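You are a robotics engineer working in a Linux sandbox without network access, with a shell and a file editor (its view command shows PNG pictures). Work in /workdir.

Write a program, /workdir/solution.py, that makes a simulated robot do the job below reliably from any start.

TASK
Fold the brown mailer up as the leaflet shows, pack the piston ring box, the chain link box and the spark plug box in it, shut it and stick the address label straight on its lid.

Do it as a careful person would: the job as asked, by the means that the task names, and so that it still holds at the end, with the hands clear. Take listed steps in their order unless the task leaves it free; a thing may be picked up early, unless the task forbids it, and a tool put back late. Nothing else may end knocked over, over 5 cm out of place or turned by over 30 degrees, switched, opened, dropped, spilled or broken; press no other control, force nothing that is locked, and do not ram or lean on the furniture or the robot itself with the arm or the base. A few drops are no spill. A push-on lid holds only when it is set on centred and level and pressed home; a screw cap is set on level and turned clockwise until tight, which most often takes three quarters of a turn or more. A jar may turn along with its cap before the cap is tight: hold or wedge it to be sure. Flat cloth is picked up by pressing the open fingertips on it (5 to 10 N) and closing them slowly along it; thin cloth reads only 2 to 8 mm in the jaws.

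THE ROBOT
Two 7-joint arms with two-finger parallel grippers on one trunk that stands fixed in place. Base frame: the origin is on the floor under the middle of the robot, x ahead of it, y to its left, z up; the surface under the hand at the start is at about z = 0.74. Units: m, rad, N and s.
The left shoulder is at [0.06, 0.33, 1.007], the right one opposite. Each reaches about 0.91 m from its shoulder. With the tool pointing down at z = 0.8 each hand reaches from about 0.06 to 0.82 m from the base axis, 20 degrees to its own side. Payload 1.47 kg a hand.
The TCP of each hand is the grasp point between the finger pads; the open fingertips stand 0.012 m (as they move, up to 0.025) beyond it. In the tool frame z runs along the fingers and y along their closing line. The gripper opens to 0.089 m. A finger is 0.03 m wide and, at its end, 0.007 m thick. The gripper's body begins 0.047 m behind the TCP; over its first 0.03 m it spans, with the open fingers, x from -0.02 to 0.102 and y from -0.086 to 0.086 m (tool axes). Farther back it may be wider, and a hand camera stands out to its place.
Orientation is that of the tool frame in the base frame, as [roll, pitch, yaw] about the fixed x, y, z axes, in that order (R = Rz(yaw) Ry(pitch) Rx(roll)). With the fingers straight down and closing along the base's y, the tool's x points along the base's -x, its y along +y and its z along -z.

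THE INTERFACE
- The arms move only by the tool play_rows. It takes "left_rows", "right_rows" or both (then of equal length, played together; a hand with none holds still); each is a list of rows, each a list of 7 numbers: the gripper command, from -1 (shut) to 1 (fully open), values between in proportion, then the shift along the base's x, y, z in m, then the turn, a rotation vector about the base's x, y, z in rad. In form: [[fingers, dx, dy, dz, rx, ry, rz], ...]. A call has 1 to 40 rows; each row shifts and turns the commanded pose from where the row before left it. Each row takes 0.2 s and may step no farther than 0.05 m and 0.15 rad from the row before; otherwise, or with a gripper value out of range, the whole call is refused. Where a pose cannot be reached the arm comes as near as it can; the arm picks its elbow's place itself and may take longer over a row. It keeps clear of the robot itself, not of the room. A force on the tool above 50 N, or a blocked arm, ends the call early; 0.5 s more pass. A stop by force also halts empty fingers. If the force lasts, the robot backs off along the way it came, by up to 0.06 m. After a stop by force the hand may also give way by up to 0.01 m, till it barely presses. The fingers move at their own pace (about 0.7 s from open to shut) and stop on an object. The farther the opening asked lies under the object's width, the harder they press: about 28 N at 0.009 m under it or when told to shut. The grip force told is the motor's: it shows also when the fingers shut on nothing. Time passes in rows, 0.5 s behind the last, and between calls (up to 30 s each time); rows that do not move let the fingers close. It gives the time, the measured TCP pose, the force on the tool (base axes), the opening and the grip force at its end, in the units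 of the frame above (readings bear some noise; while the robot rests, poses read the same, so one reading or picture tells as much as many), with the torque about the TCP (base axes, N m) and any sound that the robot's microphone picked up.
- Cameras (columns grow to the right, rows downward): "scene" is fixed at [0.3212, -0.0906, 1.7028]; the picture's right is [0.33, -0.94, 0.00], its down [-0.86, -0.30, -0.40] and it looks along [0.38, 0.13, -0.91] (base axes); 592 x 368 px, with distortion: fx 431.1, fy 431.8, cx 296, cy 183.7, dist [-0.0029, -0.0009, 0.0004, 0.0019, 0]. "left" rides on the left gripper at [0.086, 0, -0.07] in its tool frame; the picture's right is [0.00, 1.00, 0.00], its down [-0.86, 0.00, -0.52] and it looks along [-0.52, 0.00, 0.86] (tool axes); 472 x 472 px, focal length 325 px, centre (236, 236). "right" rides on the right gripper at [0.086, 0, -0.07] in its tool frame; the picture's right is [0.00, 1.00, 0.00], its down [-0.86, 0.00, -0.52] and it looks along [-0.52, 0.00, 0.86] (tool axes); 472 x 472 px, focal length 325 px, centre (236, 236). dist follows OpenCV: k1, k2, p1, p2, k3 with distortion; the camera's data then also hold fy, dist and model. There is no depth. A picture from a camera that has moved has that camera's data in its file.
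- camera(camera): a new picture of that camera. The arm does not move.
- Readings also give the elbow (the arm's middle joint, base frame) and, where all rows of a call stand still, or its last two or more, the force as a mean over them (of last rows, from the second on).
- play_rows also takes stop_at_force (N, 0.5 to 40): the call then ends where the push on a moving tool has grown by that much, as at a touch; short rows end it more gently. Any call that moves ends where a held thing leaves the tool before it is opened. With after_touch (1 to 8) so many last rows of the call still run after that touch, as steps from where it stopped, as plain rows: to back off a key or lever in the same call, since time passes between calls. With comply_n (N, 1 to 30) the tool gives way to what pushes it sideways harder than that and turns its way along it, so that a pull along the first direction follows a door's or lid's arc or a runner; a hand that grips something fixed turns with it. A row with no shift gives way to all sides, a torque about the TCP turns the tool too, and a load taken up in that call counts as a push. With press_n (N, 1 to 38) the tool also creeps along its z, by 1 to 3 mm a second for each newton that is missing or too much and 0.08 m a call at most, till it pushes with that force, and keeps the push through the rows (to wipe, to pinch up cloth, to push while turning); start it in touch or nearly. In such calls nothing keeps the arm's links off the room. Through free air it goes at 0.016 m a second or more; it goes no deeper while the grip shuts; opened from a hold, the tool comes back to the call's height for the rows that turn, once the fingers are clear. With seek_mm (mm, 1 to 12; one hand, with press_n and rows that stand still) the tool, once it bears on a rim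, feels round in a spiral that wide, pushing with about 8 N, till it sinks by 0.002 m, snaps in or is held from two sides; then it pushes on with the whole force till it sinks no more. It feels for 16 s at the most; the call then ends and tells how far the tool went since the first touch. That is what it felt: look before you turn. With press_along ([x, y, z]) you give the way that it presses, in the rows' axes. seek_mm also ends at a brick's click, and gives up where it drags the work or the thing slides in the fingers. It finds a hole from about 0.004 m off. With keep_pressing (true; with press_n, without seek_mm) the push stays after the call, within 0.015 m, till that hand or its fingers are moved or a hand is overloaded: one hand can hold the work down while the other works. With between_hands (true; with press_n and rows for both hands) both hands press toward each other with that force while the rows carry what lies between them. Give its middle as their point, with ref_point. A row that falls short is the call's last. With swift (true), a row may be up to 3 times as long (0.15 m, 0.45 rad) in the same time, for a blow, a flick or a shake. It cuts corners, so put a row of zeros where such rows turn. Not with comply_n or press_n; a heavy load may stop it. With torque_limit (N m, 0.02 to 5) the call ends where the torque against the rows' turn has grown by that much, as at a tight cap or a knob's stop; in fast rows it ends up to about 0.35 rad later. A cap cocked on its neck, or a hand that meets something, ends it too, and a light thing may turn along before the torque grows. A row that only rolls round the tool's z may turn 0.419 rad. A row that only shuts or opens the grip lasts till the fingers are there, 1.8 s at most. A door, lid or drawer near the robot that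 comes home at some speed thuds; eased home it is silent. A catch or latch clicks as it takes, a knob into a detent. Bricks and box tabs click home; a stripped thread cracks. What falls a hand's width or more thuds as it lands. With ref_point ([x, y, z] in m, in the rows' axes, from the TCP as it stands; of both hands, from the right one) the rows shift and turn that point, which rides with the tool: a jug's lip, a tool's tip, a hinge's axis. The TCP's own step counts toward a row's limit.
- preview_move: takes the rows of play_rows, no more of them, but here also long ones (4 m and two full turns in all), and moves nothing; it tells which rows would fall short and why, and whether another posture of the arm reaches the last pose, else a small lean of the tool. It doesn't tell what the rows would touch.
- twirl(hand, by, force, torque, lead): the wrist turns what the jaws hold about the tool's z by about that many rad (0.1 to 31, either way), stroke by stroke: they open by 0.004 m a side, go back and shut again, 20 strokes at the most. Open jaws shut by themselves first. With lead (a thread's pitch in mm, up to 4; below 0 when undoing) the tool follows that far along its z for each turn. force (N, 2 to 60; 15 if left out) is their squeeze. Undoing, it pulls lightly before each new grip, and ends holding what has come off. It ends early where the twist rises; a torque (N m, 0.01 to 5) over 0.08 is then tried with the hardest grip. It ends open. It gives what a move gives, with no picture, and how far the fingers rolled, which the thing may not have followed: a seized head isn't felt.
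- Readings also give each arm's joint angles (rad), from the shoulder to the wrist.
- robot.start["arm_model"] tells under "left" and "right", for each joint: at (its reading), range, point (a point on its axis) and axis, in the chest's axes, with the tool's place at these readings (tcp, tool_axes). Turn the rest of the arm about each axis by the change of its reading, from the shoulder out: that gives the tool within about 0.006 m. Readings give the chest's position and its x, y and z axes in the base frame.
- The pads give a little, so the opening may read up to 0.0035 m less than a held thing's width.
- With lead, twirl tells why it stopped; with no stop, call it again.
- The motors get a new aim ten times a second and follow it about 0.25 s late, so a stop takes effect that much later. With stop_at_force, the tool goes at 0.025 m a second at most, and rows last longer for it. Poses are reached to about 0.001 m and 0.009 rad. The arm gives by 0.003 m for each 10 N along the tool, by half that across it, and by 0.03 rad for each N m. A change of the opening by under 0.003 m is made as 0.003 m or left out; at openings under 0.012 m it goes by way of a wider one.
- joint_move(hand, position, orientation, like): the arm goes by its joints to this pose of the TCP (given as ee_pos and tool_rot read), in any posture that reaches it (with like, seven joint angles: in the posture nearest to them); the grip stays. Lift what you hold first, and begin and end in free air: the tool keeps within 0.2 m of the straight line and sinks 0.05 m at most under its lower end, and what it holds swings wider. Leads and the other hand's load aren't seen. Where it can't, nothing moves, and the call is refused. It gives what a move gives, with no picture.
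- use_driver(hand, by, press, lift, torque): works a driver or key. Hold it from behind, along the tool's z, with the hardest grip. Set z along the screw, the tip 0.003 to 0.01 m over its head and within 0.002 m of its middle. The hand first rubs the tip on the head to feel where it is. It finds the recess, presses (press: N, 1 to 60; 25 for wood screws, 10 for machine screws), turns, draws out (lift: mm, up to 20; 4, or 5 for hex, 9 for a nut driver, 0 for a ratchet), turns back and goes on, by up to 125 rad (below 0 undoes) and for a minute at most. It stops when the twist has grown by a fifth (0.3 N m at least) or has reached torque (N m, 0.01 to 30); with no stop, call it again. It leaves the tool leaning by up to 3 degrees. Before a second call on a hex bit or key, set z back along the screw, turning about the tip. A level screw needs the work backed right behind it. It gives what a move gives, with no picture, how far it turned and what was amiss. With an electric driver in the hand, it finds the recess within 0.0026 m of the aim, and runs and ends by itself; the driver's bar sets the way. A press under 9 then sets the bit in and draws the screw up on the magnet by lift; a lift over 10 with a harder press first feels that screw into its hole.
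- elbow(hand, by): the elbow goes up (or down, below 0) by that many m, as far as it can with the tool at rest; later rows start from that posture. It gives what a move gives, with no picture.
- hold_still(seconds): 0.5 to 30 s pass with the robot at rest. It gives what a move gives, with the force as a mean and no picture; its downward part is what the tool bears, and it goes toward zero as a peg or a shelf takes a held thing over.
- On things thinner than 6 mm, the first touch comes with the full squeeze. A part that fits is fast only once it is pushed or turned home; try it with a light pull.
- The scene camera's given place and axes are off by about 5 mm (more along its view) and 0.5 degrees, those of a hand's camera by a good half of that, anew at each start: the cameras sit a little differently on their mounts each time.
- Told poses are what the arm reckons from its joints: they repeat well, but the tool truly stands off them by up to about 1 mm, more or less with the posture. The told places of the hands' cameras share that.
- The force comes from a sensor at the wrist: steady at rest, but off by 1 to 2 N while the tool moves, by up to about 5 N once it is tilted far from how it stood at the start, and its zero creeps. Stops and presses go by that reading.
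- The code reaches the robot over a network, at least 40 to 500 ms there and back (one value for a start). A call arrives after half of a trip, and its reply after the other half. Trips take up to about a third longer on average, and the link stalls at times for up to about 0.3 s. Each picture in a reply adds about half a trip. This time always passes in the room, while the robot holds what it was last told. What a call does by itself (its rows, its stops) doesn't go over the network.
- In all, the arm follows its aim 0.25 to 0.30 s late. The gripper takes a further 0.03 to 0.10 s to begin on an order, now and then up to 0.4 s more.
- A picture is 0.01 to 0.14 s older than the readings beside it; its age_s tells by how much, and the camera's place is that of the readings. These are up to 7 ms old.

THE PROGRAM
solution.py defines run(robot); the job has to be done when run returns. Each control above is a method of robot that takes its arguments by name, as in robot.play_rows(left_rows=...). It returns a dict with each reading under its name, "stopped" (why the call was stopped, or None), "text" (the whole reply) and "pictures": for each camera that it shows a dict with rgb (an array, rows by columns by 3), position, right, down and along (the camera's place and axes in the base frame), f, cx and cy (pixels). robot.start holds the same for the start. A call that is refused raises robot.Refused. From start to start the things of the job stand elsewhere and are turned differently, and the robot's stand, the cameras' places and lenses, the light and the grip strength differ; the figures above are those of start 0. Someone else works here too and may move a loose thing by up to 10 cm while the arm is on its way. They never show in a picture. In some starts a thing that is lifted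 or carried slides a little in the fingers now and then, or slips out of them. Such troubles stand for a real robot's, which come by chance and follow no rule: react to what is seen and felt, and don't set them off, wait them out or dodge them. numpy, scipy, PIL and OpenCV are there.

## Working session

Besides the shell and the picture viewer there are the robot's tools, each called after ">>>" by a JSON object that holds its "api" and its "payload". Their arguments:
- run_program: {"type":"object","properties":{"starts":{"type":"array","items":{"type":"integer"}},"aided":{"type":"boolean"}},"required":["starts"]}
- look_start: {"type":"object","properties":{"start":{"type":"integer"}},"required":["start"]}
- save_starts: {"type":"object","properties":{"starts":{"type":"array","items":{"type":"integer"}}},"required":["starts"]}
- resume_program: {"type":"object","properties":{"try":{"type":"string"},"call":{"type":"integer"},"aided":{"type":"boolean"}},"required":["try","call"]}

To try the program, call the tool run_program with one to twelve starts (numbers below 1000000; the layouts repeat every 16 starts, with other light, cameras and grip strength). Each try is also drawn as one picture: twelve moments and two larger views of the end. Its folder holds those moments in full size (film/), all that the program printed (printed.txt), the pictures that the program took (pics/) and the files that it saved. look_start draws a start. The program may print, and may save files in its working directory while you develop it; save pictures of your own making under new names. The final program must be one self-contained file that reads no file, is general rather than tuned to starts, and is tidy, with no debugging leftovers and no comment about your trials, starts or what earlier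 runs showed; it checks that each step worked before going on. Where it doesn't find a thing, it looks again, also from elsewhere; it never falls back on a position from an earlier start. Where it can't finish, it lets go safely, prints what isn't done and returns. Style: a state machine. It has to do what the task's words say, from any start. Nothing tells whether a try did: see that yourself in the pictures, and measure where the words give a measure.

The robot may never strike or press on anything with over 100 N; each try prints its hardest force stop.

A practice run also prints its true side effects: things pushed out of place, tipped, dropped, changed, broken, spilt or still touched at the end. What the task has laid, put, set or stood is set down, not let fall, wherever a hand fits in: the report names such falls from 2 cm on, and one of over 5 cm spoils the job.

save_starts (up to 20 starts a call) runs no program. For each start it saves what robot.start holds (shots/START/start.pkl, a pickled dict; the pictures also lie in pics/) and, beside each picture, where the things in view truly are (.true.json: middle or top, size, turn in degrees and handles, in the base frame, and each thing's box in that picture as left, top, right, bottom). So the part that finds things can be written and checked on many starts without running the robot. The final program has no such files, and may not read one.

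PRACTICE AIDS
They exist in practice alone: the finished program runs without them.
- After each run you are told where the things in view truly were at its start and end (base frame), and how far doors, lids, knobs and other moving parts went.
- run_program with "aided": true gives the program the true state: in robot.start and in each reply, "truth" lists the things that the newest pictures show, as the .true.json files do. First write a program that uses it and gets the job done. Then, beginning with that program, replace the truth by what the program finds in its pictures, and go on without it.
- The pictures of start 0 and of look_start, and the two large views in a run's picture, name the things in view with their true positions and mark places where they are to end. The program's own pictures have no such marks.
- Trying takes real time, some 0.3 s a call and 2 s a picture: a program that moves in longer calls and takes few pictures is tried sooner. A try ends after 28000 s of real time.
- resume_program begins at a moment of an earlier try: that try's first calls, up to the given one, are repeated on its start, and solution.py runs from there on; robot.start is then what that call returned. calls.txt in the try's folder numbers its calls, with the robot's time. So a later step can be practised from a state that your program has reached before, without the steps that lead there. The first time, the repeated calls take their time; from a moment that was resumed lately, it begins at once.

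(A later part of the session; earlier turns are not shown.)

```bash
cd /workdir; cat src/d_motion.py src/e_plan.py
```

```text
# Motion

TIP = 24.5
WIDE_OPEN = 88.9
FINGERS_DOWN = np.diag([1.0, -1, -1])
SHOULDER = {side: np.array([side * 330.0, 60]) for side in SIDES}


def tool_axes(pose):
    return turned(-pose[4], pose[3], 0) @ turned(0, 0, pose[5]) @ FINGERS_DOWN


def pose_of(tip, axes, near):
    """The pose with these tool axes; of its bearings the one next to near."""
    wrist = -axes[:, 2]
    flat = max(norm(wrist[:2]), 1e-9)
    lean = np.degrees(np.arctan2(flat, wrist[2])) * wrist[:2] / flat
    camera = turned(-lean[1], lean[0], 0).T @ axes[:, 0]
    return np.r_[tip, lean, near + wrap(np.degrees(np.arctan2(camera[1], camera[0])) - near)]


def mirrored(side, *poses):
    """Poses written for the right hand, as the hand of this side takes them."""
    return [np.array(pose, float) * [side, 1, 1, side, 1, side] + [0, 0, 0, 0, 0, 90 - 90 * side] for pose in poses]


def moved_pose(pose, place, frame=(0, 0, 0)):
    """A pose that is given for a thing at this place, as it reads in a frame."""
    turn = place[2] - frame[2]
    return np.r_[to_local(frame, to_world(place, pose[:3])), to_world((0, 0, turn), pose[3:5]), pose[5] + turn]


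def drawn_back(gap):
    """How far the fingertips stand behind the shut ones at this opening."""
    return np.sqrt(55 ** 2 - 8.2 ** 2) - np.sqrt(55 ** 2 - (max(gap, 1.6) / 2 - 9) ** 2)


def corner_drop(pose):
    """How far the lowest corner of the shut fingertips lies under their middle."""
    return abs(tool_axes(pose)[2, :2]) @ [15, 4.8]


def grip_command(gap):
    return float(np.clip(2 * gap / WIDE_OPEN - 1, -1, 1))


class Arms:
    """Both arms, commanded by poses in a work frame that lies at some place on the table."""

    def __init__(self, robot):
        self.robot, self.reply = robot, robot.start
        self.frame, self.table = np.zeros(3), dict.fromkeys(SIDES, 0.0)
        self.pose, self.commanded, self.gap, self.pressing, self.heard = {}, {}, {}, set(), ''
        for hand in SIDES:
            self.sync(hand)
            self.gap[hand] = min(self.opening(hand), WIDE_OPEN)

    def reading(self, hand, name):
        return np.array(self.reply[f'{NAME[hand]}_{name}'])

    def opening(self, hand):
        return float(self.reading(hand, 'finger_gap')) * 1000

    def force(self, hand):
        return turned(0, 0, -self.frame[2]) @ BASE_TO_WORLD @ self.reading(hand, 'ft_force')

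    def tool(self, hand):
        """The measured grasp point and tool axes in the base frame."""
        return self.reading(hand, 'ee_pos'), Rotation.from_euler('xyz', self.reading(hand, 'tool_rot')).as_matrix()

    def measured(self, hand):
        point, axes = self.tool(hand)
        tip = from_base(point + axes[:, 2] * TIP / 1000) - self.table[hand] * UP
        near = self.heading(hand, tip) - hand * np.degrees(self.reading(hand, 'joint angles')[6]) - self.frame[2]
        if hand in self.pose:
            near = self.pose[hand][5]
        return pose_of(to_local(self.frame, tip), turned(0, 0, -self.frame[2]) @ BASE_TO_WORLD @ axes, near)

    @staticmethod
    def heading(hand, point):
        away = point[:2] - SHOULDER[hand]
        return 90 - np.degrees(np.arctan2(away[0], away[1]))

    def sync(self, hand):
        self.pose[hand], self.commanded[hand] = self.measured(hand), self.tool(hand)

    def work_at(self, place):
        """Moves the work frame; the hands stay where they are."""
        self.pose = {hand: moved_pose(pose, self.frame, place) for hand, pose in self.pose.items()}
        self.frame = np.array(place, float)

    def in_base(self, hand, pose):
        axes = BASE_TO_WORLD.T @ turned(0, 0, self.frame[2]) @ tool_axes(pose)
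        tip = BASE_TO_WORLD.T @ (to_world(self.frame, pose[:3]) + (TABLE_HEIGHT + self.table[hand]) * UP)
        return (tip - axes[:, 2] * TIP) / 1000, axes

    def call(self, control, **arguments):
        try:
            self.reply = getattr(self.robot, control)(**arguments)
        except self.robot.Refused as refusal:
            raise Trouble(f'{control} was refused: {refusal}')
        self.heard += ' '.join(re.findall(r'heard.*', self.reply['text']))
        return self.reply.get('stopped') or ''

    def rows(self, hand, steps):
        """Rows through these (pose, gap) steps, and the command that they end on."""
        (point, axes), rows = self.commanded[hand], []
        for pose, gap in steps:
            goal, goal_axes = self.in_base(hand, pose)
            shift = np.round(goal - point, 4)
            turn = np.round(Rotation.from_matrix(goal_axes @ axes.T).as_rotvec(), 3)
            point, axes = point + shift, Rotation.from_rotvec(turn).as_matrix() @ axes
            rows.append([grip_command(gap), *shift.tolist(), *turn.tolist()])
        return rows, (point, axes)

    def steps(self, paths, step, swing, gaps):
        """Cuts the paths, which have equally many poses, into equally many steps of one row each."""
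        steps, last = {hand: [] for hand in paths}, {hand: np.r_[self.pose[hand], self.gap[hand]] for hand in paths}
        for index, poses in enumerate(zip(*paths.values())):
            ways = {hand: np.r_[pose, gaps[index] if gaps else self.gap[hand]] - last[hand]
                    for hand, pose in zip(paths, poses)}
            count = int(np.ceil(max(max(norm(way[:3]) / step, (norm(way[3:5]) + abs(way[5])) / swing, 0.1)
                                    for way in ways.values())))
            for hand, way in ways.items():
                states = last[hand] + np.outer(np.arange(1, count + 1) / count, way)
                steps[hand] += [(state[:6], state[6]) for state in states]
                last[hand] = states[-1]
        return steps

    def play(self, paths, step=30, swing=7.5, still=0, gap=None, gaps=None, **options):
        """Moves one or both hands through poses, by at most step and swing a row.

        gap is an opening to take at once, gaps the openings to reach at the poses. Tells whether a touch that
        was asked for ended the move.
        """
        if gap is not None:
            self.gap.update(dict.fromkeys(paths, gap))
        steps = {hand: way + way[-1:] * still for hand, way in self.steps(paths, step, swing, gaps).items()}
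        restarts = 0
        while any(steps.values()):
            rows = {hand: self.rows(hand, way[:40]) for hand, way in steps.items()}
            stopped = self.call('play_rows', **{f'{NAME[hand]}_rows': rows[hand][0] for hand in rows}, **options)
            done = 40
            jolt = 'passed its limit' in stopped and any(f'{NAME[hand]} hand' in stopped for hand in self.pressing)
            if ('held thing' in stopped or jolt) and restarts < 4:
                restarts, done = restarts + 1, int(re.search(r'row (\d+)', stopped).group(1)) - 1
                self.take_up_again([hand for hand in SIDES if hand not in steps])
            elif stopped or 'out of reach' in self.reply['text']:
                for hand in steps if 'as was asked' in stopped else SIDES:
                    self.sync(hand)
                require('as was asked' in stopped, f'a move was cut short ({stopped or "out of reach"})')
                return True
            else:
                for hand, way in steps.items():
                    self.commanded[hand], (self.pose[hand], self.gap[hand]) = rows[hand][1], way[:40][-1]
                    self.pose[hand] = self.pose[hand].copy()
            steps = {hand: way[done:] for hand, way in steps.items()}
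        return False

    def take_up_again(self, idle):
        """A stop drops the commands of both hands: an idle hand that was pressing gets its own back."""
        for hand in SIDES:
            wanted = self.pose[hand]
            self.sync(hand)
            if hand in idle and norm(wanted[:3] - self.pose[hand][:3]) > 2:
                way = [((self.pose[hand] + wanted) / 2, self.gap[hand])] + [(wanted, self.gap[hand])] * 2
                rows, self.commanded[hand] = self.rows(hand, way)
                self.call('play_rows', **{f'{NAME[hand]}_rows': rows})
                self.pose[hand] = wanted

    def go(self, hand, *poses, **options):
        return self.play({hand: poses}, **options)

    def by(self, hand, *shift, **options):
        return self.go(hand, self.pose[hand] + np.r_[shift, np.zeros(6 - len(shift))], **options)

    def grip(self, hand, gap):
        """Opens or shuts the jaws and tells the opening that they come to."""
        self.by(hand, gap=gap, still=4)
        return self.opening(hand)

    def wait(self, seconds):
        self.call('hold_still', seconds=seconds)

    def track(self, hand, *poses, step=8, most=25):
        """Goes through poses against a load, and makes up for what the arm gives."""
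        lag = self.pose[hand][:3] - self.measured(hand)[:3]
        for pose in poses:
            self.go(hand, np.r_[pose[:3] + lag, pose[3:]], step=step)
            lag += pose[:3] - self.measured(hand)[:3]
            lag *= min(1, most / max(norm(lag), 1e-6))

    def straighten(self, hand):
        """Brings the arm back to its plain posture if its joints have wound up; for free air only."""
        pose = self.pose[hand]
        heading = self.heading(hand, to_world(self.frame, pose[:3]))
        like = np.radians([hand * (heading - 90), 17, 0, 103, 0, 57, hand * (heading - pose[5] - self.frame[2])])
        if abs(self.reading(hand, 'joint angles') - like)[[0, 2, 4, 6]].max() > 0.5:
            point, axes = self.in_base(hand, pose)
            self.call('joint_move', hand=NAME[hand], position=point.tolist(), like=like.tolist(),
                      orientation=Rotation.from_matrix(axes).as_euler('xyz').tolist())
            self.sync(hand)

    def give(self, hand, point):
        """The arm's compliance (mm/N) with its fingertips at this point."""
        out = np.r_[np.array(point[:2]) - to_local(self.frame, SHOULDER[hand]), 0]
        out /= norm(out)
        axes = np.array([out, np.cross(UP, out), UP])
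        return axes.T @ np.array([[0.55, 0, 0.33], [0, 0.65, 0], [0.33, 0, 0.5]]) @ axes

    def spare_reach(self, hand, pose):
        """By how much the arm could reach farther out than this pose; 293 mm lie between fingertips and wrist."""
        wrist = to_world(self.frame, np.array(pose[:3]) - 293 * tool_axes(pose)[:, 2])
        return 68 + np.sqrt(max(645 ** 2 - (wrist[2] - 267) ** 2, 0)) - norm(wrist[:2] - SHOULDER[hand])

    def pulled_in(self, hand, pose):
        """The pose, moved toward the shoulder as far as it is out of reach."""
        pose = np.array(pose, float)
        out = pose[:2] - to_local(self.frame, SHOULDER[hand])
        pose[:2] += out / norm(out) * min(self.spare_reach(hand, pose) - 5, 0)
        return pose

    def leaned_in(self, hand, pose, about=0):
        """The pose, leaning toward the robot if it is out of reach; the point this far up the fingers stays."""
        pose = np.array(pose, float)
        while self.spare_reach(hand, pose) < 4 and pose[4] > -45:
            pose += [0, about * sin(1), 0, 0, -1, 0]
        return pose

    def note_table(self, hand, height):
        """The fingertips rest on something this high above the table: corrects the table's height."""
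        error = self.measured(hand)[2] - height
        self.table[hand] += error
        self.pose[hand][2] -= error

    def press(self, spots, force, sideways=(0, 0)):
        """Sets shut fingertips on the flat card, at (x, y, lean, lean, bearing) for each hand, and presses."""
        wanted = np.r_[sideways, force]
        on = {hand: np.r_[spot[:2], CARD + corner_drop(np.r_[0, spot]), spot[2:]] for hand, spot in spots.items()}
        self.play({hand: [pose + np.r_[20 * UP, 0, 0, 0]] for hand, pose in on.items()}, gap=0)
        self.play({hand: [pose + np.r_[5 * UP, 0, 0, 0]] for hand, pose in on.items()}, step=10, still=1)
        idle = {hand: self.force(hand) for hand in on}
        self.play({hand: [pose - np.r_[0.7 * self.give(hand, pose) @ wanted, 0, 0, 0]] for hand, pose in on.items()},
                  step=3, still=1)
        for _ in range(8):
            excess = {hand: self.force(hand) - idle[hand] - wanted for hand in on}
            if max(abs(error).max() for error in excess.values()) < 2.5:
                break
            self.play({hand: [self.pose[hand] + np.r_[np.clip(error * [0.7, 0.7, 0.4], -6, 6), 0, 0, 0]]
                       for hand, error in excess.items()}, step=5, still=1)
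        require(all(abs(self.measured(hand)[2] - on[hand][2]) < 4 for hand in on), 'a fingertip is not on the card')
        self.pressing = set(on)

    def ease_off(self, hands, height):
        """Takes the load off pressing fingertips where they stand, then lifts them."""
        self.pressing = set()
        self.play({hand: [np.r_[self.measured(hand)[:3] + UP, self.pose[hand][3:]]] for hand in hands}, step=4)
        self.play({hand: [self.pose[hand] + np.r_[height * UP, 0, 0, 0]] for hand in hands}, step=20)

    def pry(self, hand, edge, push, bearing, radius, force, angles, inward=None, tilt=0):
        """Lifts a panel from the first of the angles on: the side of the finger bears on its edge and swings up.

        edge is where the flat panel ends, push the way in which the finger bears on it, inward the way to the
        crease and radius the distance to that. The finger rolls by tilt, which takes a corner of it under the edge.
        Tells the last of the angles at which the panel was still felt.
        """
        edge, push, inward = (np.r_[vector, 0.0] for vector in (edge, push, push if inward is None else inward))
        give, correction, rest = self.give(hand, edge), np.zeros(3), angles[0]
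        depth = min(radius * sin(rest), 30)

        def load(angle):
            return -force * (push + (push @ inward) * (inward * (cos(angle) - 1) - UP * sin(angle)))

        def pose(angle, off=0, up=0):
            tip = edge + radius * ((1 - cos(angle)) * inward + sin(angle) * UP) - (15 + off) * push
            tip += 0 if off else correction - give @ load(angle)
            tip[2] = min(tip[2] - 0.5, radius * (1.3 * sin(angle) - 0.3 * sin(rest)) - 0.3) - depth
            roll = tilt * np.interp(angle, (0, 12), (0, 1)) * abs(inward[[1, 0]])
            pose = self.leaned_in(hand, [*tip, *roll, bearing], depth)
            pose[2] = max(pose[2], corner_drop(pose) - 0.8) + up
            return pose

        def bearing_force(angle):
            felt, swing = self.force(hand) - idle, inward * sin(angle) + UP * cos(angle)
            error = felt - load(angle)
            change = 0.8 * give @ (error - (error @ swing) * swing)
            correction[:] += change * min(1, 4 / max(norm(change), 1e-6))
            return felt @ load(angle) / force

        self.go(hand, pose(rest, 9, 15 + depth), gap=0)
        self.go(hand, pose(rest, 9, 4.5), step=8, still=1)
        idle = self.force(hand)
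        if depth < 30:
            self.go(hand, pose(rest, 9, -2), step=2, still=1)
            if (self.force(hand) - idle)[2] > 1.5:
                self.note_table(hand, corner_drop(self.pose[hand]))
        self.go(hand, pose(rest, 9, 0.2), pose(rest, 2, -0.3), pose(rest), step=3, still=1)
        for attempt in range(6):
            if bearing_force(rest) > 0.8 * force:
                break
            require(attempt < 5, 'the fingertip does not meet the edge')
            correction[2] = 0
            self.go(hand, pose(rest), step=3, still=1)
        self.go(hand, pose(rest, up=-1.5))
        for start, end in zip(angles, angles[1:]):
            self.go(hand, *[pose(angle) for angle in np.linspace(start, end, int((end - start) / 2.5) + 2)[1:]], step=10)
            if bearing_force(end) < 0.2 * force:
                return start
        return angles[-1]

# Planning

def at_places(places, points):
    """The points of a thing at each of many places."""
    places = np.asarray(places, float)[..., None, :]
    x, y = np.asarray(points, float)[:, :2].T
    c, s = cos(places[..., 2]), sin(places[..., 2])
    return np.stack([places[..., 0] + c * x - s * y, places[..., 1] + s * x + c * y], -1)


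def shortfall(room, wanted):
    return np.maximum(wanted - room, 0).max(-1)


def mailer_rim():
    """Points along the outline of the flat mailer."""
    half = np.array([(0, -116), (112, -114), (137, -99), (137, -56), (223, -48), (223, 48), (137, 56), (133, 195),
                     (75, 220), (75, 265), (55, 278), (0, 278)], float)
    half = np.vstack([np.linspace(a, b, int(norm(b - a) / 30) + 1, endpoint=False) for a, b in zip(half, half[1:])])
    return np.vstack([half, half * [-1, 1]])


RIM = mailer_rim()
HAND_ROOM = np.array([(side * x, y) for side in SIDES for x, y in (
    (265, -50), (265, 0), (265, 60), (250, 110), (215, 145), (170, 145))] + [(-110, 260), (-125, 300)], float)


def working_place(ground):
    """Where the flat mailer lies best for folding: square to the robot, in reach, with room for the hands."""
    places = grid(np.arange(-120, 121, 5), ground.edge + np.arange(50, 240, 5)).reshape(-1, 3)
    far_edge = at_places(places, [(-100, 232)])[:, 0]
    cost = (abs(places[:, 0]) * 0.3 + abs(places[:, 1] - 450) * 0.5
            + 5 * shortfall(ground.room(at_places(places, RIM)), 20)
            + 2 * shortfall(ground.room(at_places(places, HAND_ROOM)), 10)
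            + 5 * np.maximum(norm(far_edge - SHOULDER[LEFT]) - 708, 0)
            + 40 * (abs(places[:, 1] - 118 - ground.edge) < 16))
    return places[np.argmin(cost)]


def slide_route(ground, start, goal):
    """A way from start to goal, straight or by one stop, on which the flat mailer keeps off other things."""
    stops = np.vstack([grid(np.arange(-200, 201, 20), ground.edge + np.arange(50, 260, 20), turn).reshape(-1, 3)
                       for turn in np.linspace(start[2], goal[2], 4)] + [goal])
    part = np.linspace(0.1, 1, 10)[:, None, None]
    places = np.concatenate([start + part * (stops - start), stops + part * (goal - stops)])
    length = norm((stops - start) * [1, 1, 2]) + norm((goal - stops) * [1, 1, 2])
    cost = shortfall(ground.room(at_places(places, RIM)), 14).sum(0) + 0.1 * length
    cost[-1] -= 12
    stop = stops[np.argmin(cost)]
    return [goal] if np.array_equal(stop, goal) else [stop, goal]


def drag_spots(ground, folds, start, end):
    """Two spots on panels that lie flat, where the fingertips can press all the way from start to end."""
    spots = [(side * x, 0) for side in SIDES if ('outer', side) not in folds for x in (122, 190)]
    spots += [(side * 35, 0) for side in SIDES]
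    if not folds:
        spots += [(x, y) for x in (-50, 0, 50) for y in (-85, 85, 170, 245)]
    ways = at_places(np.linspace(start, end, 4), spots).transpose(1, 0, 2)

    def cost(pair):
        left, right = ways[list(pair)]
        return (np.maximum(230 - (right - left)[:, 0], 0).max() + 0.2 * abs(norm(right - left)[0] - 260)
                + 3 * shortfall(ground.room(np.vstack([left, right])), 70)
                + 10 * shortfall(np.r_[left[:, 1], right[:, 1]] - ground.edge, 25)
                + 10 * shortfall(-norm(np.vstack([left - SHOULDER[LEFT], right - SHOULDER[RIGHT]])), -690))

    best = min(((i, j) for i in range(len(spots)) for j in range(len(spots)) if i != j), key=cost)
    return {side: np.array(spots[index], float) for side, index in zip(SIDES, best)}
```

```bash
cd /workdir; cat src/f_job.py
```

```text
# The job

HOME = [175, 10, 250, 0, 0, 0]
ASIDE = [600, 290, 340, 0, 0, 0]
PACKING = {'piston ring box': ((-24, 20), (0, 90)), 'chain link box': ((36, 22), (90,)),
           'spark plug box': ((0, -25), (0,))}
RANGES = {'front': (0, 110), 'back': (0, 110), 'lid': (-60, 100), 'tuck': (-10, 120), 'front ear': (-50, 120),
          'back ear': (-50, 120), 'wing': (-10, 120), 'outer': (0, 95), 'rim': (0, 95), 'inner': (0, 150)}
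FRONT_GRIP = [30, -54, 46, 40, 0, 0]
LABEL_GRIP = (33, -16.5)
LABEL_ON_LID = (20, 0)
LID_TOP = 64.5
CARRY = 95


def lid_axes(angle):
    """Axes of the lid at this angle: across it, from its crease to the flap, and inward."""
    return np.array([[1, 0, 0], [0, -sin(angle), cos(angle)], [0, -cos(angle), -sin(angle)]]).T


def on_lid(angle, across, along, inward):
    return np.array([0, 54, 64.7]) + lid_axes(angle) @ [across, along, inward]


def on_flap(lid, flap, along):
    """A point on the tuck flap's outer face."""
    return on_lid(lid, 15, 104.4, 0) + lid_axes(lid + flap) @ [0, along, -CARD / 2]


def flap_grip(lid, flap, drawn=19):
    """The pose of the right hand that holds the tuck flap from its end."""
    axes = lid_axes(lid + flap)
    return pose_of(on_lid(lid, 28, 104.4, 0) + drawn * axes[:, 1], axes[:, [0, 2, 1]] * [1, 1, -1], 0)


def one_finger_at(point, finger, gap, lean):
    """The pose with open jaws along y whose near (-1) or far (1) fingertip is at this point."""
    tip = (point - finger * gap / 2 * np.array([0, cos(lean), -sin(lean)])
           - drawn_back(gap) * np.array([0, sin(lean), cos(lean)]))
    return np.r_[tip, 0, lean, 0]


def held_label(pose, slip):
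    """The label in the right hand's jaws; slip is its shift and turn about the fingertips, and its droop."""
    corners = to_world(slip[:3], block((*LABEL_SIZE, 0))[0] - [*LABEL_GRIP, 0])
    return [pose[:3] + corners @ (tool_axes(pose)[:, [0, 2, 1]] * [1, 1, -1] @ turned(slip[3], 0, 0)).T]


def wing_push(angle, lean, off=0):
    """The pose in which a corner of the right fingertip holds the right wing of the upright lid at this angle."""
    behind = lid_axes(0) @ [sin(angle), 0, -cos(angle)]
    axes = tool_axes([0, 0, 0, 35, lean, 0])
    corner = np.clip(behind @ axes[:, :2] / 0.2, -1, 1) * [15, 4.8]
    return np.r_[on_lid(0, 79.5 + 38 * cos(angle), 56, 38 * sin(angle)) + behind * (CARD / 2 + off)
                 + axes[:, :2] @ corner, 35, lean, 0]


class Job:
    """The state machine: each state is a method that does one step, checks it and names the next state."""

    def __init__(self, robot):
        self.robot, self.arms = robot, Arms(robot)
        self.cameras = {name: Camera() for name in ('scene', 'left', 'right')}
        self.place = self.goal = self.label = self.ground = None
        self.folds, self.loose, self.fixed, self.boxes = {}, {}, set(), {}
        self.done, self.side, self.holder, self.carried = set(), RIGHT, None, None

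    # Looking

    def view(self, hand=None):
        name = NAME.get(hand, 'scene')
        table = self.arms.table.get(hand, np.mean(list(self.arms.table.values())))
        return View(self.robot.camera(camera=name)['pictures'][name], self.cameras[name], table)

    def step_aside(self):
        arms, frame = self.arms, self.arms.frame
        arms.work_at((0, 0, 0))
        arms.play({hand: [np.r_[arms.pose[hand][:2], max(arms.pose[hand][2], 280), arms.pose[hand][3:]],
                          *mirrored(hand, ASIDE)] for hand in SIDES}, step=45)
        arms.work_at(frame)

    def find(self, what, kind, shape, turns, cell, level=0.0):
        """Looks over the whole table for a thing: from above, and failing that with each hand from several spots."""
        self.step_aside()
        place, score = search(self.view(), kind, shape, np.array([0, 560.0]), 500, turns, cell, level)
        for hand in SIDES:
            for spot in ((330, 450), (250, 680), (0, 560)):
                if score < 0.65:
                    self.arms.work_at((0, 0, 0))
                    self.arms.go(hand, self.arms.pulled_in(hand, *mirrored(hand, [*spot, 300, 0, 0, 0])), still=1)
                    place, score = search(self.view(hand), kind, shape, self.arms.pose[hand][:2], 300, turns, cell, level)
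                    self.step_aside()
        require(score >= 0.65, f'the {what} is nowhere to be seen')
        return place

    def find_box(self, name):
        colour, size = BOXES[name]
        self.boxes[name] = self.find(name, colour, block(size), np.arange(-90, 90, 10), 3, size[2] / 2)

    def find_label(self):
        self.label = self.find('address label', 'white', block((*LABEL_SIZE, 0), FEEDER_HEIGHT),
                               np.arange(-90, 90, 10), 3, FEEDER_HEIGHT)

    def see(self, hand, kind, shape, near, reach, beyond, level):
        """The exact place of a small thing under a hand's camera, or None."""
        view = self.view(hand)
        place, score = search(view, kind, shape, near, reach, near[2] + np.arange(-90, 90, 6), 2, level)
        if score < 0.6:
            return None
        place, unsure, met = fit([view], lambda values: placed(shape, values), place, [10, 10, 10], kind, beyond,
                                 (6, 4, 3))
        return place if met > 0.35 and unsure[:2].max() < 1.5 else None

    def home(self, *hands):
        """Lifts the hands to their spots high up beside the mailer, from where their cameras see it whole."""
        arms = self.arms
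        arms.work_at((*self.place[:2], np.clip(self.place[2], -20, 20)))
        goals = {hand: arms.pulled_in(hand, *mirrored(hand, HOME)) for hand in hands or SIDES}
        arms.play({hand: [np.r_[arms.pose[hand][:2], max(arms.pose[hand][2], 150), arms.pose[hand][3:]],
                          np.r_[goal[:5], arms.pose[hand][5]], goal] for hand, goal in goals.items()}, step=45, still=1)
        for hand in goals:
            arms.straighten(hand)
        arms.work_at(self.place)

    def expect(self, folds):
        """Notes the angles that a step is about to leave; the next look seeks these creases over their whole range."""
        self.folds.update(folds)
        self.loose.update({name: RANGES[name if name in RANGES else name[0]] for name in folds})

    def settle(self, folds):
        """Notes creases that are locked from now on."""
        self.folds.update(folds)
        self.fixed |= set(folds)
        self.loose = {name: span for name, span in self.loose.items() if name not in folds}

    def look(self, *hands):
        """Finds the mailer's place and angles anew, and tells by how much it has moved."""
        hands, free = hands or SIDES, [name for name in self.folds if name not in self.fixed]
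        for attempt in range(2):
            views = []
            for shift in (-80, 160, -80) if self.loose or attempt else (0,):
                if shift:
                    self.arms.play({hand: [self.arms.pose[hand] + [0, shift, 0, 0, 0, 0]] for hand in hands}, step=45, still=1)
                if len(views) < 2 * len(hands):
                    views += [self.view(hand) for hand in hands]
            if attempt:
                views.append(self.view())
            folds = scan_folds(views, self.place, self.folds, self.loose)
            shape = mailer_shape(folds)
            found, _ = search(views[0], 'card', shape, self.place, 140, self.place[2] + np.arange(-33, 34, 3), 4)
            place = max((fit_mailer(views, guess, folds, [])[0] for guess in (self.place, found)),
                        key=lambda place: agreement(views, placed(shape, place)))
            moved = max(norm(place[:2] - self.place[:2]), 2 * abs(place[2] - self.place[2]))
            if moved > 5:
                folds = scan_folds(views, place, self.folds, self.loose)
            place, folds, sure = fit_mailer(views, place, folds, free)
            if sure:
                self.place = (place + self.place) / 2 if len(views) == 1 and moved < 3 else place
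                self.folds, self.loose = folds, {}
                self.arms.work_at(self.place)
                return moved
        raise Trouble('the mailer is not seen as it should be')

    def review(self):
        """Takes both hands off the mailer and looks at it."""
        if self.holder:
            self.arms.ease_off([self.holder], 110)
            self.holder = None
        self.home()
        self.look()

    def astray(self):
        return (abs(self.place - self.goal) > ([60, 45, 15] if 'folded' in self.done else [30, 20, 7])).any()

    def hold_down(self, hand, spot, force, sideways=(0, 0)):
        """One hand pins the mailer's floor down; the other one looks where it lies, before and after."""
        over, = mirrored(hand, [*spot[:2], 130, *spot[2:]])
        self.arms.go(hand, np.r_[self.arms.pose[hand][:5], over[5]], over, step=45, gap=0, still=1)
        require(self.look(-hand) < 6, 'the mailer was moved')
        self.holder = hand
        self.arms.press({hand: np.delete(over, 2)}, force, sideways)
        require(self.look(-hand) < 6, 'the mailer was moved')

    # Getting ready

    def survey(self):
        arms, flat = self.arms, mailer_shape({})
        self.place = self.find('mailer', 'card', flat, np.arange(-180, 180, 5), 6)
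        arms.work_at((0, 0, 0))
        views, middle = [self.view()], to_world(self.place, (0, 50))
        for hand in SIDES:
            arms.go(hand, *mirrored(hand, [hand * self.place[0], self.place[1], 200, 0, 0, 0]), step=45, gap=0)
            arms.by(hand, 0, 0, -170, step=45)
            require(arms.by(hand, 0, 0, -50, step=2.5, stop_at_force=4), 'the table is not felt')
            arms.note_table(hand, CARD)
            arms.by(hand, 0, 0, 240, step=45)
            for bearing, lean, out in ((0, 0, 70), (90, 25, 10), (270, 0, 70)):
                pose, = mirrored(hand, [0, 0, 270, -lean * cos(bearing), -lean * sin(bearing), bearing])
                pose[:2] = middle + out * np.array([cos(pose[5]), sin(pose[5])])
                arms.go(hand, arms.pulled_in(hand, pose), step=45, still=1)
                views.append(self.view(hand))
            self.step_aside()
        places = np.array([search(view, 'card', flat, self.place, 60, self.place[2] + np.arange(-8, 9, 2), 4)[0]
                           for view in views[1:]])
        require(np.ptp(places[:, :2], axis=0).max() < 30, 'the mailer was moved while it was being measured')
        self.place, met = calibrate(views, np.median(places, 0))
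        require(met > 0.7, 'the pictures of the mailer do not agree')
        for name in BOXES:
            self.find_box(name)
        self.find_label()
        things = [solid for name, place in self.boxes.items() for solid in placed(block(BOXES[name][1]), place)]
        self.ground = Ground(views, things + placed(flat, self.place), self.label)
        self.goal = working_place(self.ground)
        return 'clear_table'

    def swept(self):
        """A map of the distance from all that the flat mailer passes over, and that the fingertips work in."""
        if 'folded' in self.done:
            return self.ground.distances(placed([prism(rectangle(-190, 190, -300, 190), 0, 1)], self.place))
        stops = [self.place, *slide_route(self.ground, self.place, self.goal)]
        places = np.vstack([np.linspace(start, end, 12) for start, end in zip(stops, stops[1:])])
        work = [prism(rectangle(-255, 255, -25, 25), 0, 1), prism(rectangle(-190, 190, -115, 190), 0, 1),
                prism(rectangle(-120, 0, 0, 250), 0, 1)]
        return self.ground.distances([solid for place in places for solid in placed(mailer_shape({}), place)]
                                     + placed(work, self.goal))

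    def clear_table(self):
        swept = self.swept()
        in_the_way = [name for name, place in self.boxes.items()
                      if self.ground.room(placed(block(BOXES[name][1]), place)[0], swept).min() < 12]
        if not in_the_way:
            return 'square_up'
        self.pick(in_the_way[0], (0, 90))
        self.park()
        return 'clear_table'

    def square_up(self):
        """Drags the mailer to its working place with a fingertip of each hand."""
        arms = self.arms
        for stroke in range(10):
            self.review()
            if (abs(self.place - self.goal) < [14, 8, 2.5]).all():
                return self.next_step()
            way = slide_route(self.ground, self.place, self.goal)[0] - self.place
            way /= np.ceil(max(abs(way[2]) / 45, norm(way[:2]) / 200))
            spots = drag_spots(self.ground, self.folds, self.place, self.place + way)
            bearings = {hand: 90 - 90 * hand - way[2] / 2 for hand in SIDES}
            arms.work_at((0, 0, 0))
            tips = {hand: to_world(self.place, spot) for hand, spot in spots.items()}
            arms.play({hand: [arms.pulled_in(hand, [*tips[hand], 130, 0, 0, bearings[hand]])] for hand in SIDES}, gap=0)
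            arms.press({hand: [*tips[hand], 0, 0, bearings[hand]] for hand in SIDES}, 14)
            places = np.linspace(self.place, self.place + way, 7)[1:]
            arms.play({hand: [arms.pose[hand] + np.r_[to_world(place, spots[hand]) - tips[hand], 0, 0, 0,
                                                      place[2] - self.place[2]] for place in places]
                       for hand in SIDES}, step=5)
            arms.ease_off(SIDES, 30)
            self.place = self.place + 0.9 * way
        raise Trouble('the mailer does not come to lie square')

    # Carrying boxes

    def grips(self, name, place, closings):
        """Ways for the left hand to hold a box at this place, as (cost, pose, width), in the world frame."""
        size, others, tall, ways = BOXES[name][1], self.others(name), self.tall(), []
        for closing in closings:
            width = size[closing % 180 // 90]
            for bearing in place[2] + closing + np.array([-90, 90]):
                heading = self.arms.heading(LEFT, place)
                bearing = heading + wrap(bearing - heading)
                inward = -np.sign(cos(bearing - heading)) * np.array([cos(bearing), sin(bearing)])
                for lean in (0, 8, 16, 24):
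                    pose = np.r_[place[:2], 40, lean * inward, bearing]
                    if self.arms.spare_reach(LEFT, pose) > 0:
                        break
                else:
                    continue
                pose[2] = size[2] - 8 + 8 * sin(lean)
                pose[:3] += drawn_back(width) * tool_axes(pose)[:, 2]
                spread = min(width + 20, WIDE_OPEN) / 2
                fingers = to_world((*place[:2], bearing), [(x, side * (spread + y)) for side in SIDES
                                                           for x in (-15, 0, 15) for y in (0, 10)])
                body = to_world((*place[:2], bearing), [(0, -80), (0, 80), (-50, 0), (70, 0), (105, 0)])
                cost = (5 * shortfall(np.minimum(self.ground.room(fingers), self.ground.room(fingers, others)), 6)
                        + 0.5 * shortfall(np.minimum(self.ground.room(body), self.ground.room(body, tall)), 20)
                        + 3 * max(abs(bearing - heading) - 160, 0) + lean + 0.1 * width)
                ways.append((cost, pose, width))
        return sorted(ways, key=lambda way: way[0])

    def tall(self):
        """A map of the distance from the mailer once it stands up."""
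        standing = [prism(rectangle(-135, 135, -56, 135), 0, 1)]
        return self.ground.distances(placed(standing, self.place if self.folds else (0, 2000, 0)))

    def others(self, name):
        """A map of the distance from the other boxes."""
        return self.ground.distances([solid for other, place in self.boxes.items() if other != name
                                      for solid in placed(block(BOXES[other][1]), place)])

    def pick(self, name, closings):
        """Takes a box with the left hand, and notes how the hand stands to it."""
        arms, (colour, size) = self.arms, BOXES[name]
        for _ in range(5):
            arms.work_at((0, 0, 0))
            ways = self.grips(name, self.boxes[name], closings)
            require(ways, f'the {name} is out of reach')
            _, pose, width = ways[0]
            over = arms.pulled_in(LEFT, np.r_[pose[:2], CARRY, pose[3:]])
            high = 250 if norm(arms.pose[LEFT][:2] - over[:2]) > 60 else CARRY
            arms.go(LEFT, arms.pulled_in(LEFT, np.r_[arms.pose[LEFT][:2], high, arms.pose[LEFT][3:]]),
                    arms.pulled_in(LEFT, np.r_[over[:2], high, over[3:]]), over, step=45, still=1,
                    gap=min(width + 20, WIDE_OPEN))
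            place = self.see(LEFT, colour, block(size), self.boxes[name], 130, ['table', 'card'], size[2] / 2)
            if place is None:
                self.find_box(name)
                continue
            place[2] = self.boxes[name][2] + wrap(place[2] - self.boxes[name][2], 90 if size[0] == size[1] else 180)
            moved, self.boxes[name] = norm(place[:2] - self.boxes[name][:2]), place
            _, pose, width = min(self.grips(name, place, closings) or [(0, pose, width)],
                                 key=lambda way: way[0] + abs(way[1][5] - over[5]))
            if moved > 25:
                continue
            arms.go(LEFT, np.r_[pose[:2], 40, pose[3:]], gap=min(width + 20, WIDE_OPEN), still=1)
            blocked = arms.go(LEFT, pose, step=5, stop_at_force=8)
            if not blocked and abs(arms.grip(LEFT, width - 7) - width) < 4:
                arms.go(LEFT, np.r_[pose[:2], 40, pose[3:]], step=12, still=1)
                if abs(arms.opening(LEFT) - width) < 4:
                    self.carried = name, width, moved_pose(pose, np.zeros(3), place)
                    return
            arms.grip(LEFT, min(width + 20, WIDE_OPEN))
            arms.go(LEFT, over, step=20)
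        raise Trouble(f'the {name} cannot be picked up')

    def still_carried(self):
        if self.carried and abs(self.arms.opening(LEFT) - self.carried[1]) > 4:
            self.carried = None
        return self.carried is not None

    def set_down(self, pose):
        """Lowers the carried box to the pose, by touch, and lets go."""
        arms = self.arms
        require(self.still_carried(), 'a box has slipped out of the jaws')
        arms.go(LEFT, pose + np.r_[4 * UP, 0, 0, 0], step=5, stop_at_force=5) or arms.by(LEFT, 0, 0, -6, step=1.5, stop_at_force=3)
        require(arms.pose[LEFT][2] < pose[2] + 24, 'the box has met something on its way down')
        arms.grip(LEFT, self.carried[1] + 5.5)
        self.carried = None
        arms.by(LEFT, 0, 0, 28, step=10)

    def park(self):
        """Sets the carried box down on a spot that is out of the way and from where it can be packed."""
        arms, ground, (name, _, grip) = self.arms, self.ground, self.carried
        arms.work_at((0, 0, 0))
        places = np.vstack([grid(np.arange(-450, -100, 10), np.arange(ground.edge + 50, 780, 10), bearing - grip[5])
                            .reshape(-1, 3) for bearing in (-45, 0, 45, 90, 135, 180)])
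        spots = at_places(places, block(BOXES[name][1])[0])
        cost = (5 * shortfall(ground.room(spots, self.swept()), 20) + 2 * shortfall(ground.room(spots), 35)
                + 3 * shortfall(ground.room(spots, self.others(name)), 38)
                + 0.05 * norm(places[:, :2] - self.boxes[name][:2])
                + 3 * np.maximum(norm(places[:, :2] - SHOULDER[LEFT]) - 690, 0)
                + 0.02 * abs(places[:, 2] + grip[5] - arms.pose[LEFT][5]))
        place = places[min(np.argsort(cost)[:60], key=lambda index: cost[index] + min(
            [way[0] for way in self.grips(name, places[index], PACKING[name][1])] + [500]))]
        pose, height = moved_pose(grip, place), max(arms.pose[LEFT][2], 45)
        arms.go(LEFT, *[arms.pulled_in(LEFT, np.r_[stop[:2], height, stop[3:]]) for stop in (arms.pose[LEFT], pose)],
                step=25, still=1)
        self.boxes[name] = place
        self.set_down(pose)
        arms.go(LEFT, arms.pulled_in(LEFT, np.r_[pose[:2], CARRY, pose[3:]]))
```

```bash
cd /workdir; cat src/g_fold.py src/h_pack.py
```

```text
    # Folding

    def front_wall(self):
        arms = self.arms

        def at(y, z):
            return [40, y - 15, z, 0, 0, 270]

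        self.hold_down(LEFT, (-20, 36, 25, 10, 0), 32, (0, 5))
        rest = max(self.folds.get('front', 0), 0)
        self.expect({'front': 87, ('front ear', LEFT): -15, ('front ear', RIGHT): -15})
        arms.go(RIGHT, [175, -100, 200, 0, 0, 270], at(-124, 90), step=45)
        if rest < 18:
            lifted = arms.pry(RIGHT, (40, -116), (0, 1), 270, 62, 13, (rest, rest + 10, rest + 22, 44, 60))
            arms.go(RIGHT, at(-124, arms.pose[RIGHT][2]), step=15)
            require(lifted >= 44, 'the front wall has slipped off the fingertip')
        arms.go(RIGHT, at(-124, 1), step=12)
        arms.go(RIGHT, at(-106, 1), at(-101, 12), at(-91, 24), at(-58, 30), at(-25, 38), at(-18, 30), at(-15, 21),
                step=7)
        arms.wait(10)
        arms.go(RIGHT, at(-30, 38), at(-75, 40), at(-75, 90), [120, -75, 120, 0, 0, 270], step=20)
        self.review()
        require(self.folds['front'] > 78, 'the front wall does not stand')
        self.done.add('front_wall')
        return self.next_step()

    def back_wall(self):
        """Lifts the lid by a wing till the finger can get at the tuck flap's end, and swings the wall up by that."""
        arms = self.arms

        def left(*poses):
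            return [arms.leaned_in(LEFT, pose) for pose in mirrored(LEFT, *poses)]

        def behind_flap(angle, depth, lean):
            return [35, 69 + 223 * cos(angle) + 1.5 * sin(angle), 1.5 + 223 * sin(angle) - depth, lean, 0, 90]

        def behind_wall(radius, angle, lean=35):
            return [30, 54 + radius * cos(angle) + 1.5 * sin(angle) + 4.8 * cos(lean),
                    1.5 + radius * sin(angle) - 1.5 * cos(angle) - 4.8 * sin(lean), 0, lean, 0]

        def raised():
            """The angle and the distance at which the tuck flap's end stands from the wall's crease."""
            angles = np.cumsum([self.folds.get(name, 0) for name in ('back', 'lid', 'tuck')])
            y, z = np.array([cos(angles), sin(angles)]) @ [63.2, 104.4, 56.1]
            return max(np.degrees(np.arctan2(z, y)), 0), np.hypot(y, z)

        self.hold_down(RIGHT, (0, -20, 0, -18, 270), 24)
        for attempt in range(4):
            if raised()[0] > 7:
                break
            require(attempt < 3, 'the lid does not stay up')
            rest = raised()[0]
            self.expect({'back': 10, 'lid': 0})
            arms.go(LEFT, *left([150, 150, 150, 0, 0, 70], [103, 232, 70, 0, 0, 70]), step=45)
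            arms.pry(LEFT, (-93, 210), (0.345, -0.939), 110, 157, 5.7, (rest, 20, 38, 56), (0, -1), -22)
            arms.by(LEFT, -60, 10, 10, step=10)
            self.home(LEFT)
            self.look(LEFT)
        angle, radius = raised()
        self.expect({'back': 88, 'lid': -30, 'tuck': 0, ('back ear', LEFT): -30, ('back ear', RIGHT): -30})
        arms.go(LEFT, *left([150, 200, 230, 10, 0, 90], np.add(behind_flap(angle, -40, 15), [0, 15, 0, 0, 0, 0])), step=45)
        if angle < 36:
            lifted = arms.pry(LEFT, (-35, 54 + radius), (0, -1), 90, radius, 4, np.linspace(angle, 42, 5), tilt=-13)
            require(lifted == 42, 'the tuck flap has slipped off the finger')
        else:
            arms.go(LEFT, *left(np.add(behind_flap(angle, 40, 10), [0, 15, 0, 0, 0, 0])), step=15)
        sweep = [behind_flap(*stop) for stop in ((55, 50, 5), (70, 60, 0), (88, 62, 0)) if stop[0] > angle]
        arms.go(LEFT, *left(*sweep, [30, 50, 130, 0, 15, 70], [30, 52, 85, 0, 30, 30], behind_wall(52, 97)), step=14)
        arms.track(LEFT, *left(*[behind_wall(52, angle) for angle in (107, 117, 127, 137, 143, 146)]))
        arms.wait(10)
        arms.go(LEFT, *left(*[behind_wall(*stop) for stop in ((52, 135), (52, 110), (50, 90, 40), (50, 70, 45))]), step=6)
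        arms.go(LEFT, *left([150, 130, 90, 20, 40, 0], [200, 100, 130, 10, 10, 0]), step=15)
        self.review()
        require(self.folds['back'] > 75, 'the back wall does not stand')
        self.done.add('back_wall')
        return self.next_step()

    def hold_for_side(self):
        if self.holder is None:
            self.hold_down(-self.side, (35, -3, 8, 0, 0), 28)

    def ears(self):
        arms, side = self.arms, self.side

        def go(*poses, **options):
            arms.go(side, *mirrored(side, *poses), **options)

        self.hold_for_side()
        self.expect({('front ear', side): 90, ('back ear', side): 90})
        go([230, 10, 200, 0, 0, 180], [210, 96, 100, 40, 0, 180], step=40)
        go([175, 100, 50, 45, 0, 180], [127, 100, 16, 46, 3, 180], step=20)
        go([134, 78, 16, 45, 6, 180], [138, 58, 16, 43, 8, 180], [134, 38, 15, 35, 8, 200], [124, 22, 14, 27, 4, 225],
           [102, 20, 13, 22, 0, 250], step=8)
        go([84, 20, 12, 20, -4, 262], [66, 20, 12, 15, -8, 262], [61, 23, 12, 15, -8, 262], step=6)
        arms.wait(8)
        go([68, 14, 12, 15, -8, 262], [84, 6, 12, 18, -4, 262], [110, 0, 14, 18, 0, 262], [135, -10, 18, 15, 0, 262],
           step=10)
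        go([170, -30, 25, 12, 0, 262], [170, -98, 25, 12, 0, 262], [126, -98, 13, 12, 0, 262], step=20)
        go([126, -60, 13, 12, 0, 262], [124, -35, 13, 14, 0, 262], [118, -22, 13, 16, 0, 262], [100, -20, 13, 18, 0, 262],
           step=8)
        go([84, -20, 12, 16, 4, 262], [66, -20, 12, 14, 8, 262], [61, -23, 12, 12, 8, 262], step=6)
        arms.wait(8)
        go([68, -16, 12, 12, 6, 262], [84, -14, 12, 14, 2, 262], [110, -14, 14, 15, 0, 262], [135, -10, 20, 15, 0, 262],
           step=10)
        go([150, -10, 90, 15, 0, 262], [130, -10, 100, 15, 0, 180], step=25)
        for y in (-36, 36):
            go([88, y, 82, 15, 0, 180], step=25)
            go([88, y, 58, 15, 0, 180], step=4, still=5)
            go([88, y, 82, 15, 0, 180], step=12)
        self.home(side)
        self.look(side)
        require(min(self.folds[name, side] for name in ('front ear', 'back ear')) > 65, 'an ear stands out')
        self.done.add(('ears', side))
        return self.next_step()

    def side_wall(self):
        """Creases the inner wall, then lifts the outer one."""
        arms, side = self.arms, self.side

        def push(*spots, step):
            arms.go(side, *mirrored(side, *[[x + 15, 0, z, lean, 0, 180] for x, z, lean in spots]), step=step)

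        self.hold_for_side()
        rest, standing = (max(self.folds.get((name, side), 0), 0) for name in ('inner', 'outer'))
        self.expect({('outer', side): 55, ('rim', side): 5, ('inner', side): 85})
        arms.go(side, *mirrored(side, [220, 0, 200, 0, 0, 180], [245, 0, 90, 0, 0, 180]), step=45)
        if rest < 15:
            lifted = arms.pry(side, (side * 221, 0), (-side, 0), 90 + 90 * side, 63, 7, (rest, 20, 38, 55))
            push((229, arms.pose[side][2], 0), step=15)
            require(lifted >= 38, 'the inner wall has slipped off the fingertip')
        if rest < 60:
            push((229, 1, 0), step=15)
            push((211, 1, 0), (206, 12, 0), (196, 24, 0), (175, 35, 0), (150, 40, 5), (125, 40, 10), (108, 36, 12),
                 (100, 24, 10), (100, 14, 6), step=8)
            arms.wait(6)
            push((108, 36, 12), (150, 42, 10), (195, 42, 0), step=15)
        if standing < 10:
            arms.pry(side, (side * 161, 0), (-side, 0), 90 + 90 * side, 70, 7, (0, 15, 30, 46))
            push((172, arms.pose[side][2], 0), step=10)
        arms.pry(side, (side * 161, 0), (-side, 0), 90 + 90 * side, 70, 6, (np.clip(standing, 16, 32), 36, 54))
        push((120, 40, 5), (105, 42, 10), (91, 40, 15), step=8)
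        arms.wait(4)
        push((125, 45, 10), (170, 45, 0), (170, 110, 0), step=15)
        self.home(side)
        self.look(side)
        require(self.folds['outer', side] > 30, 'the side wall does not stand')
        self.done.add(('side_wall', side))
        return self.next_step()

    def lock_side(self):
        """Rolls the inner wall over the ears between the open jaws, and presses its tabs into the slots."""
        arms, side = self.arms, self.side

        def go(*poses, **options):
            arms.go(side, *mirrored(side, *poses), **options)

        def inner_finger_at(x, z, gap, lean):
            return [x + gap / 2 * cos(lean) - drawn_back(gap) * sin(lean), 0,
                    z - gap / 2 * sin(lean) - drawn_back(gap) * cos(lean), lean, 0, 270]

        roll = [(135, 112, 62, 25), (110, 92, 62, 25), (76, 78, 60, 25), (58, 70, 48, 25), (56, 58, 42, 18),
                (59, 44, 36, 10), (62, 30, 32, 2), (63, 20, 30, 0)]
        self.hold_for_side()
        self.expect({('outer', side): 90, ('rim', side): 88, ('inner', side): 92})
        go([200, 0, 200, 0, 0, 270], step=45)
        go(inner_finger_at(*roll[0]), gaps=[62], still=1)
        idle = arms.force(side)
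        go(*[inner_finger_at(*spot) for spot in roll[1:]], gaps=[spot[2] for spot in roll[1:]], step=7)
        go([86, 0, 20, 0, 0, 270], gaps=[13], step=2)
        go([87.5, 0, 20, 0, 0, 270], gap=0, still=5)
        go([87.5, 0, 20, 0, 0, 270], gap=13, still=1)
        go([88, 7, 24, 0, -15, 270], [88, 12, 23, 0, -28, 270], step=6, swing=5.5)
        go([88.5, 12, 22, 0, -28, 270], gap=GAP, still=4)
        start, arms.heard = arms.measured(side), ''
        for force in (0, 6, 12, 17, 22, 27, 32, 32):
            wanted = np.array([-side * BIAS, 0, force])
            miss = arms.force(side) - idle - wanted
            arms.by(side, *np.clip(arms.give(side, start) @ miss, -6, 6), step=3, still=2)
            if arms.heard.count('click') >= 2:
                break
        arms.go(side, np.r_[arms.measured(side)[:3], arms.pose[side][3:]], step=4)
        arms.grip(side, 15)
        go([89, 12, 24, 0, -28, 270], step=5)
        go([88, 12, 30, 0, -28, 270], gap=24, step=5, still=2)
        go([88, 0, 90, 0, -10, 270], step=20)
        require(arms.heard.count('click') >= 2, 'the tabs have not clicked into the slots')
        self.done.add(('lock_side', side))
        self.settle({('outer', side): 90, ('rim', side): 88, ('inner', side): 92, ('front ear', side): 90,
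                     ('back ear', side): 90})
        if ('lock_side', -side) in self.done:
            self.done.add('folded')
            self.settle({'front': 89, 'back': 89})
        self.review()
        return self.next_step()

    # Packing

    def inside(self, name):
        """Whether the hands' cameras, from their home spots, see this box in the mailer."""
        colour, size = BOXES[name]
        floor = to_world(self.place, grid(np.arange(-78, 79, 2), np.arange(-48, 49, 2), size[2]).reshape(-1, 3))
        return max(self.view(hand).share(floor, colour) for hand in SIDES) * 4 * len(floor) > 0.3 * size[0] * size[1]

    def pack(self):
        """Carries the next box in over the left wall; one that lies awkwardly is first put where it can be taken."""
        arms = self.arms
        name = next(name for name in PACKING if name not in self.done)
        spot, closings = PACKING[name]
        arms.work_at((0, 0, 0))
        ways = self.grips(name, self.boxes[name], closings)
        awkward = (not ways or ways[0][0] > 35) and ('parked', name) not in self.done
        self.pick(name, (0, 90) if awkward else closings)
        grip = self.carried[2]
        if awkward or norm(grip[3:5]) > 1:
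            self.done.add(('parked', name))
            self.park()
            return 'pack'
        arms.work_at(self.place)
        start = arms.pose[LEFT]
        arms.go(LEFT, arms.pulled_in(LEFT, np.r_[start[:2], CARRY, start[3:]]), step=20)
        require(self.still_carried(), 'a box has slipped out of the jaws')
        arms.go(LEFT, arms.pulled_in(LEFT, np.r_[min(start[0], -250), start[1], CARRY, start[3:]]),
                [-250, -10, CARRY, 0, 0, -90], step=30)
        self.home(RIGHT)
        self.look(RIGHT)
        require(not self.astray(), 'the mailer was moved')
        require(self.still_carried(), 'a box has slipped out of the jaws')
        arms.go(LEFT, [-250, -10, CARRY, 0, 0, -90], [spot[0], -10, CARRY, 0, 0, -90], [*spot, CARRY - 8, 0, 0, -90],
                still=1)
        self.set_down(np.r_[spot, grip[2] + CARD, 0, 0, -90])
        arms.go(LEFT, [*spot, 70, 0, 0, -90], [spot[0], -10, CARRY, 0, 0, -90], [-200, -10, 130, 0, 0, -90], step=25)
        self.review()
        require(self.inside(name), f'the {name} is not in the mailer')
        self.done.add(name)
        self.boxes.pop(name)
        return self.next_step()
```

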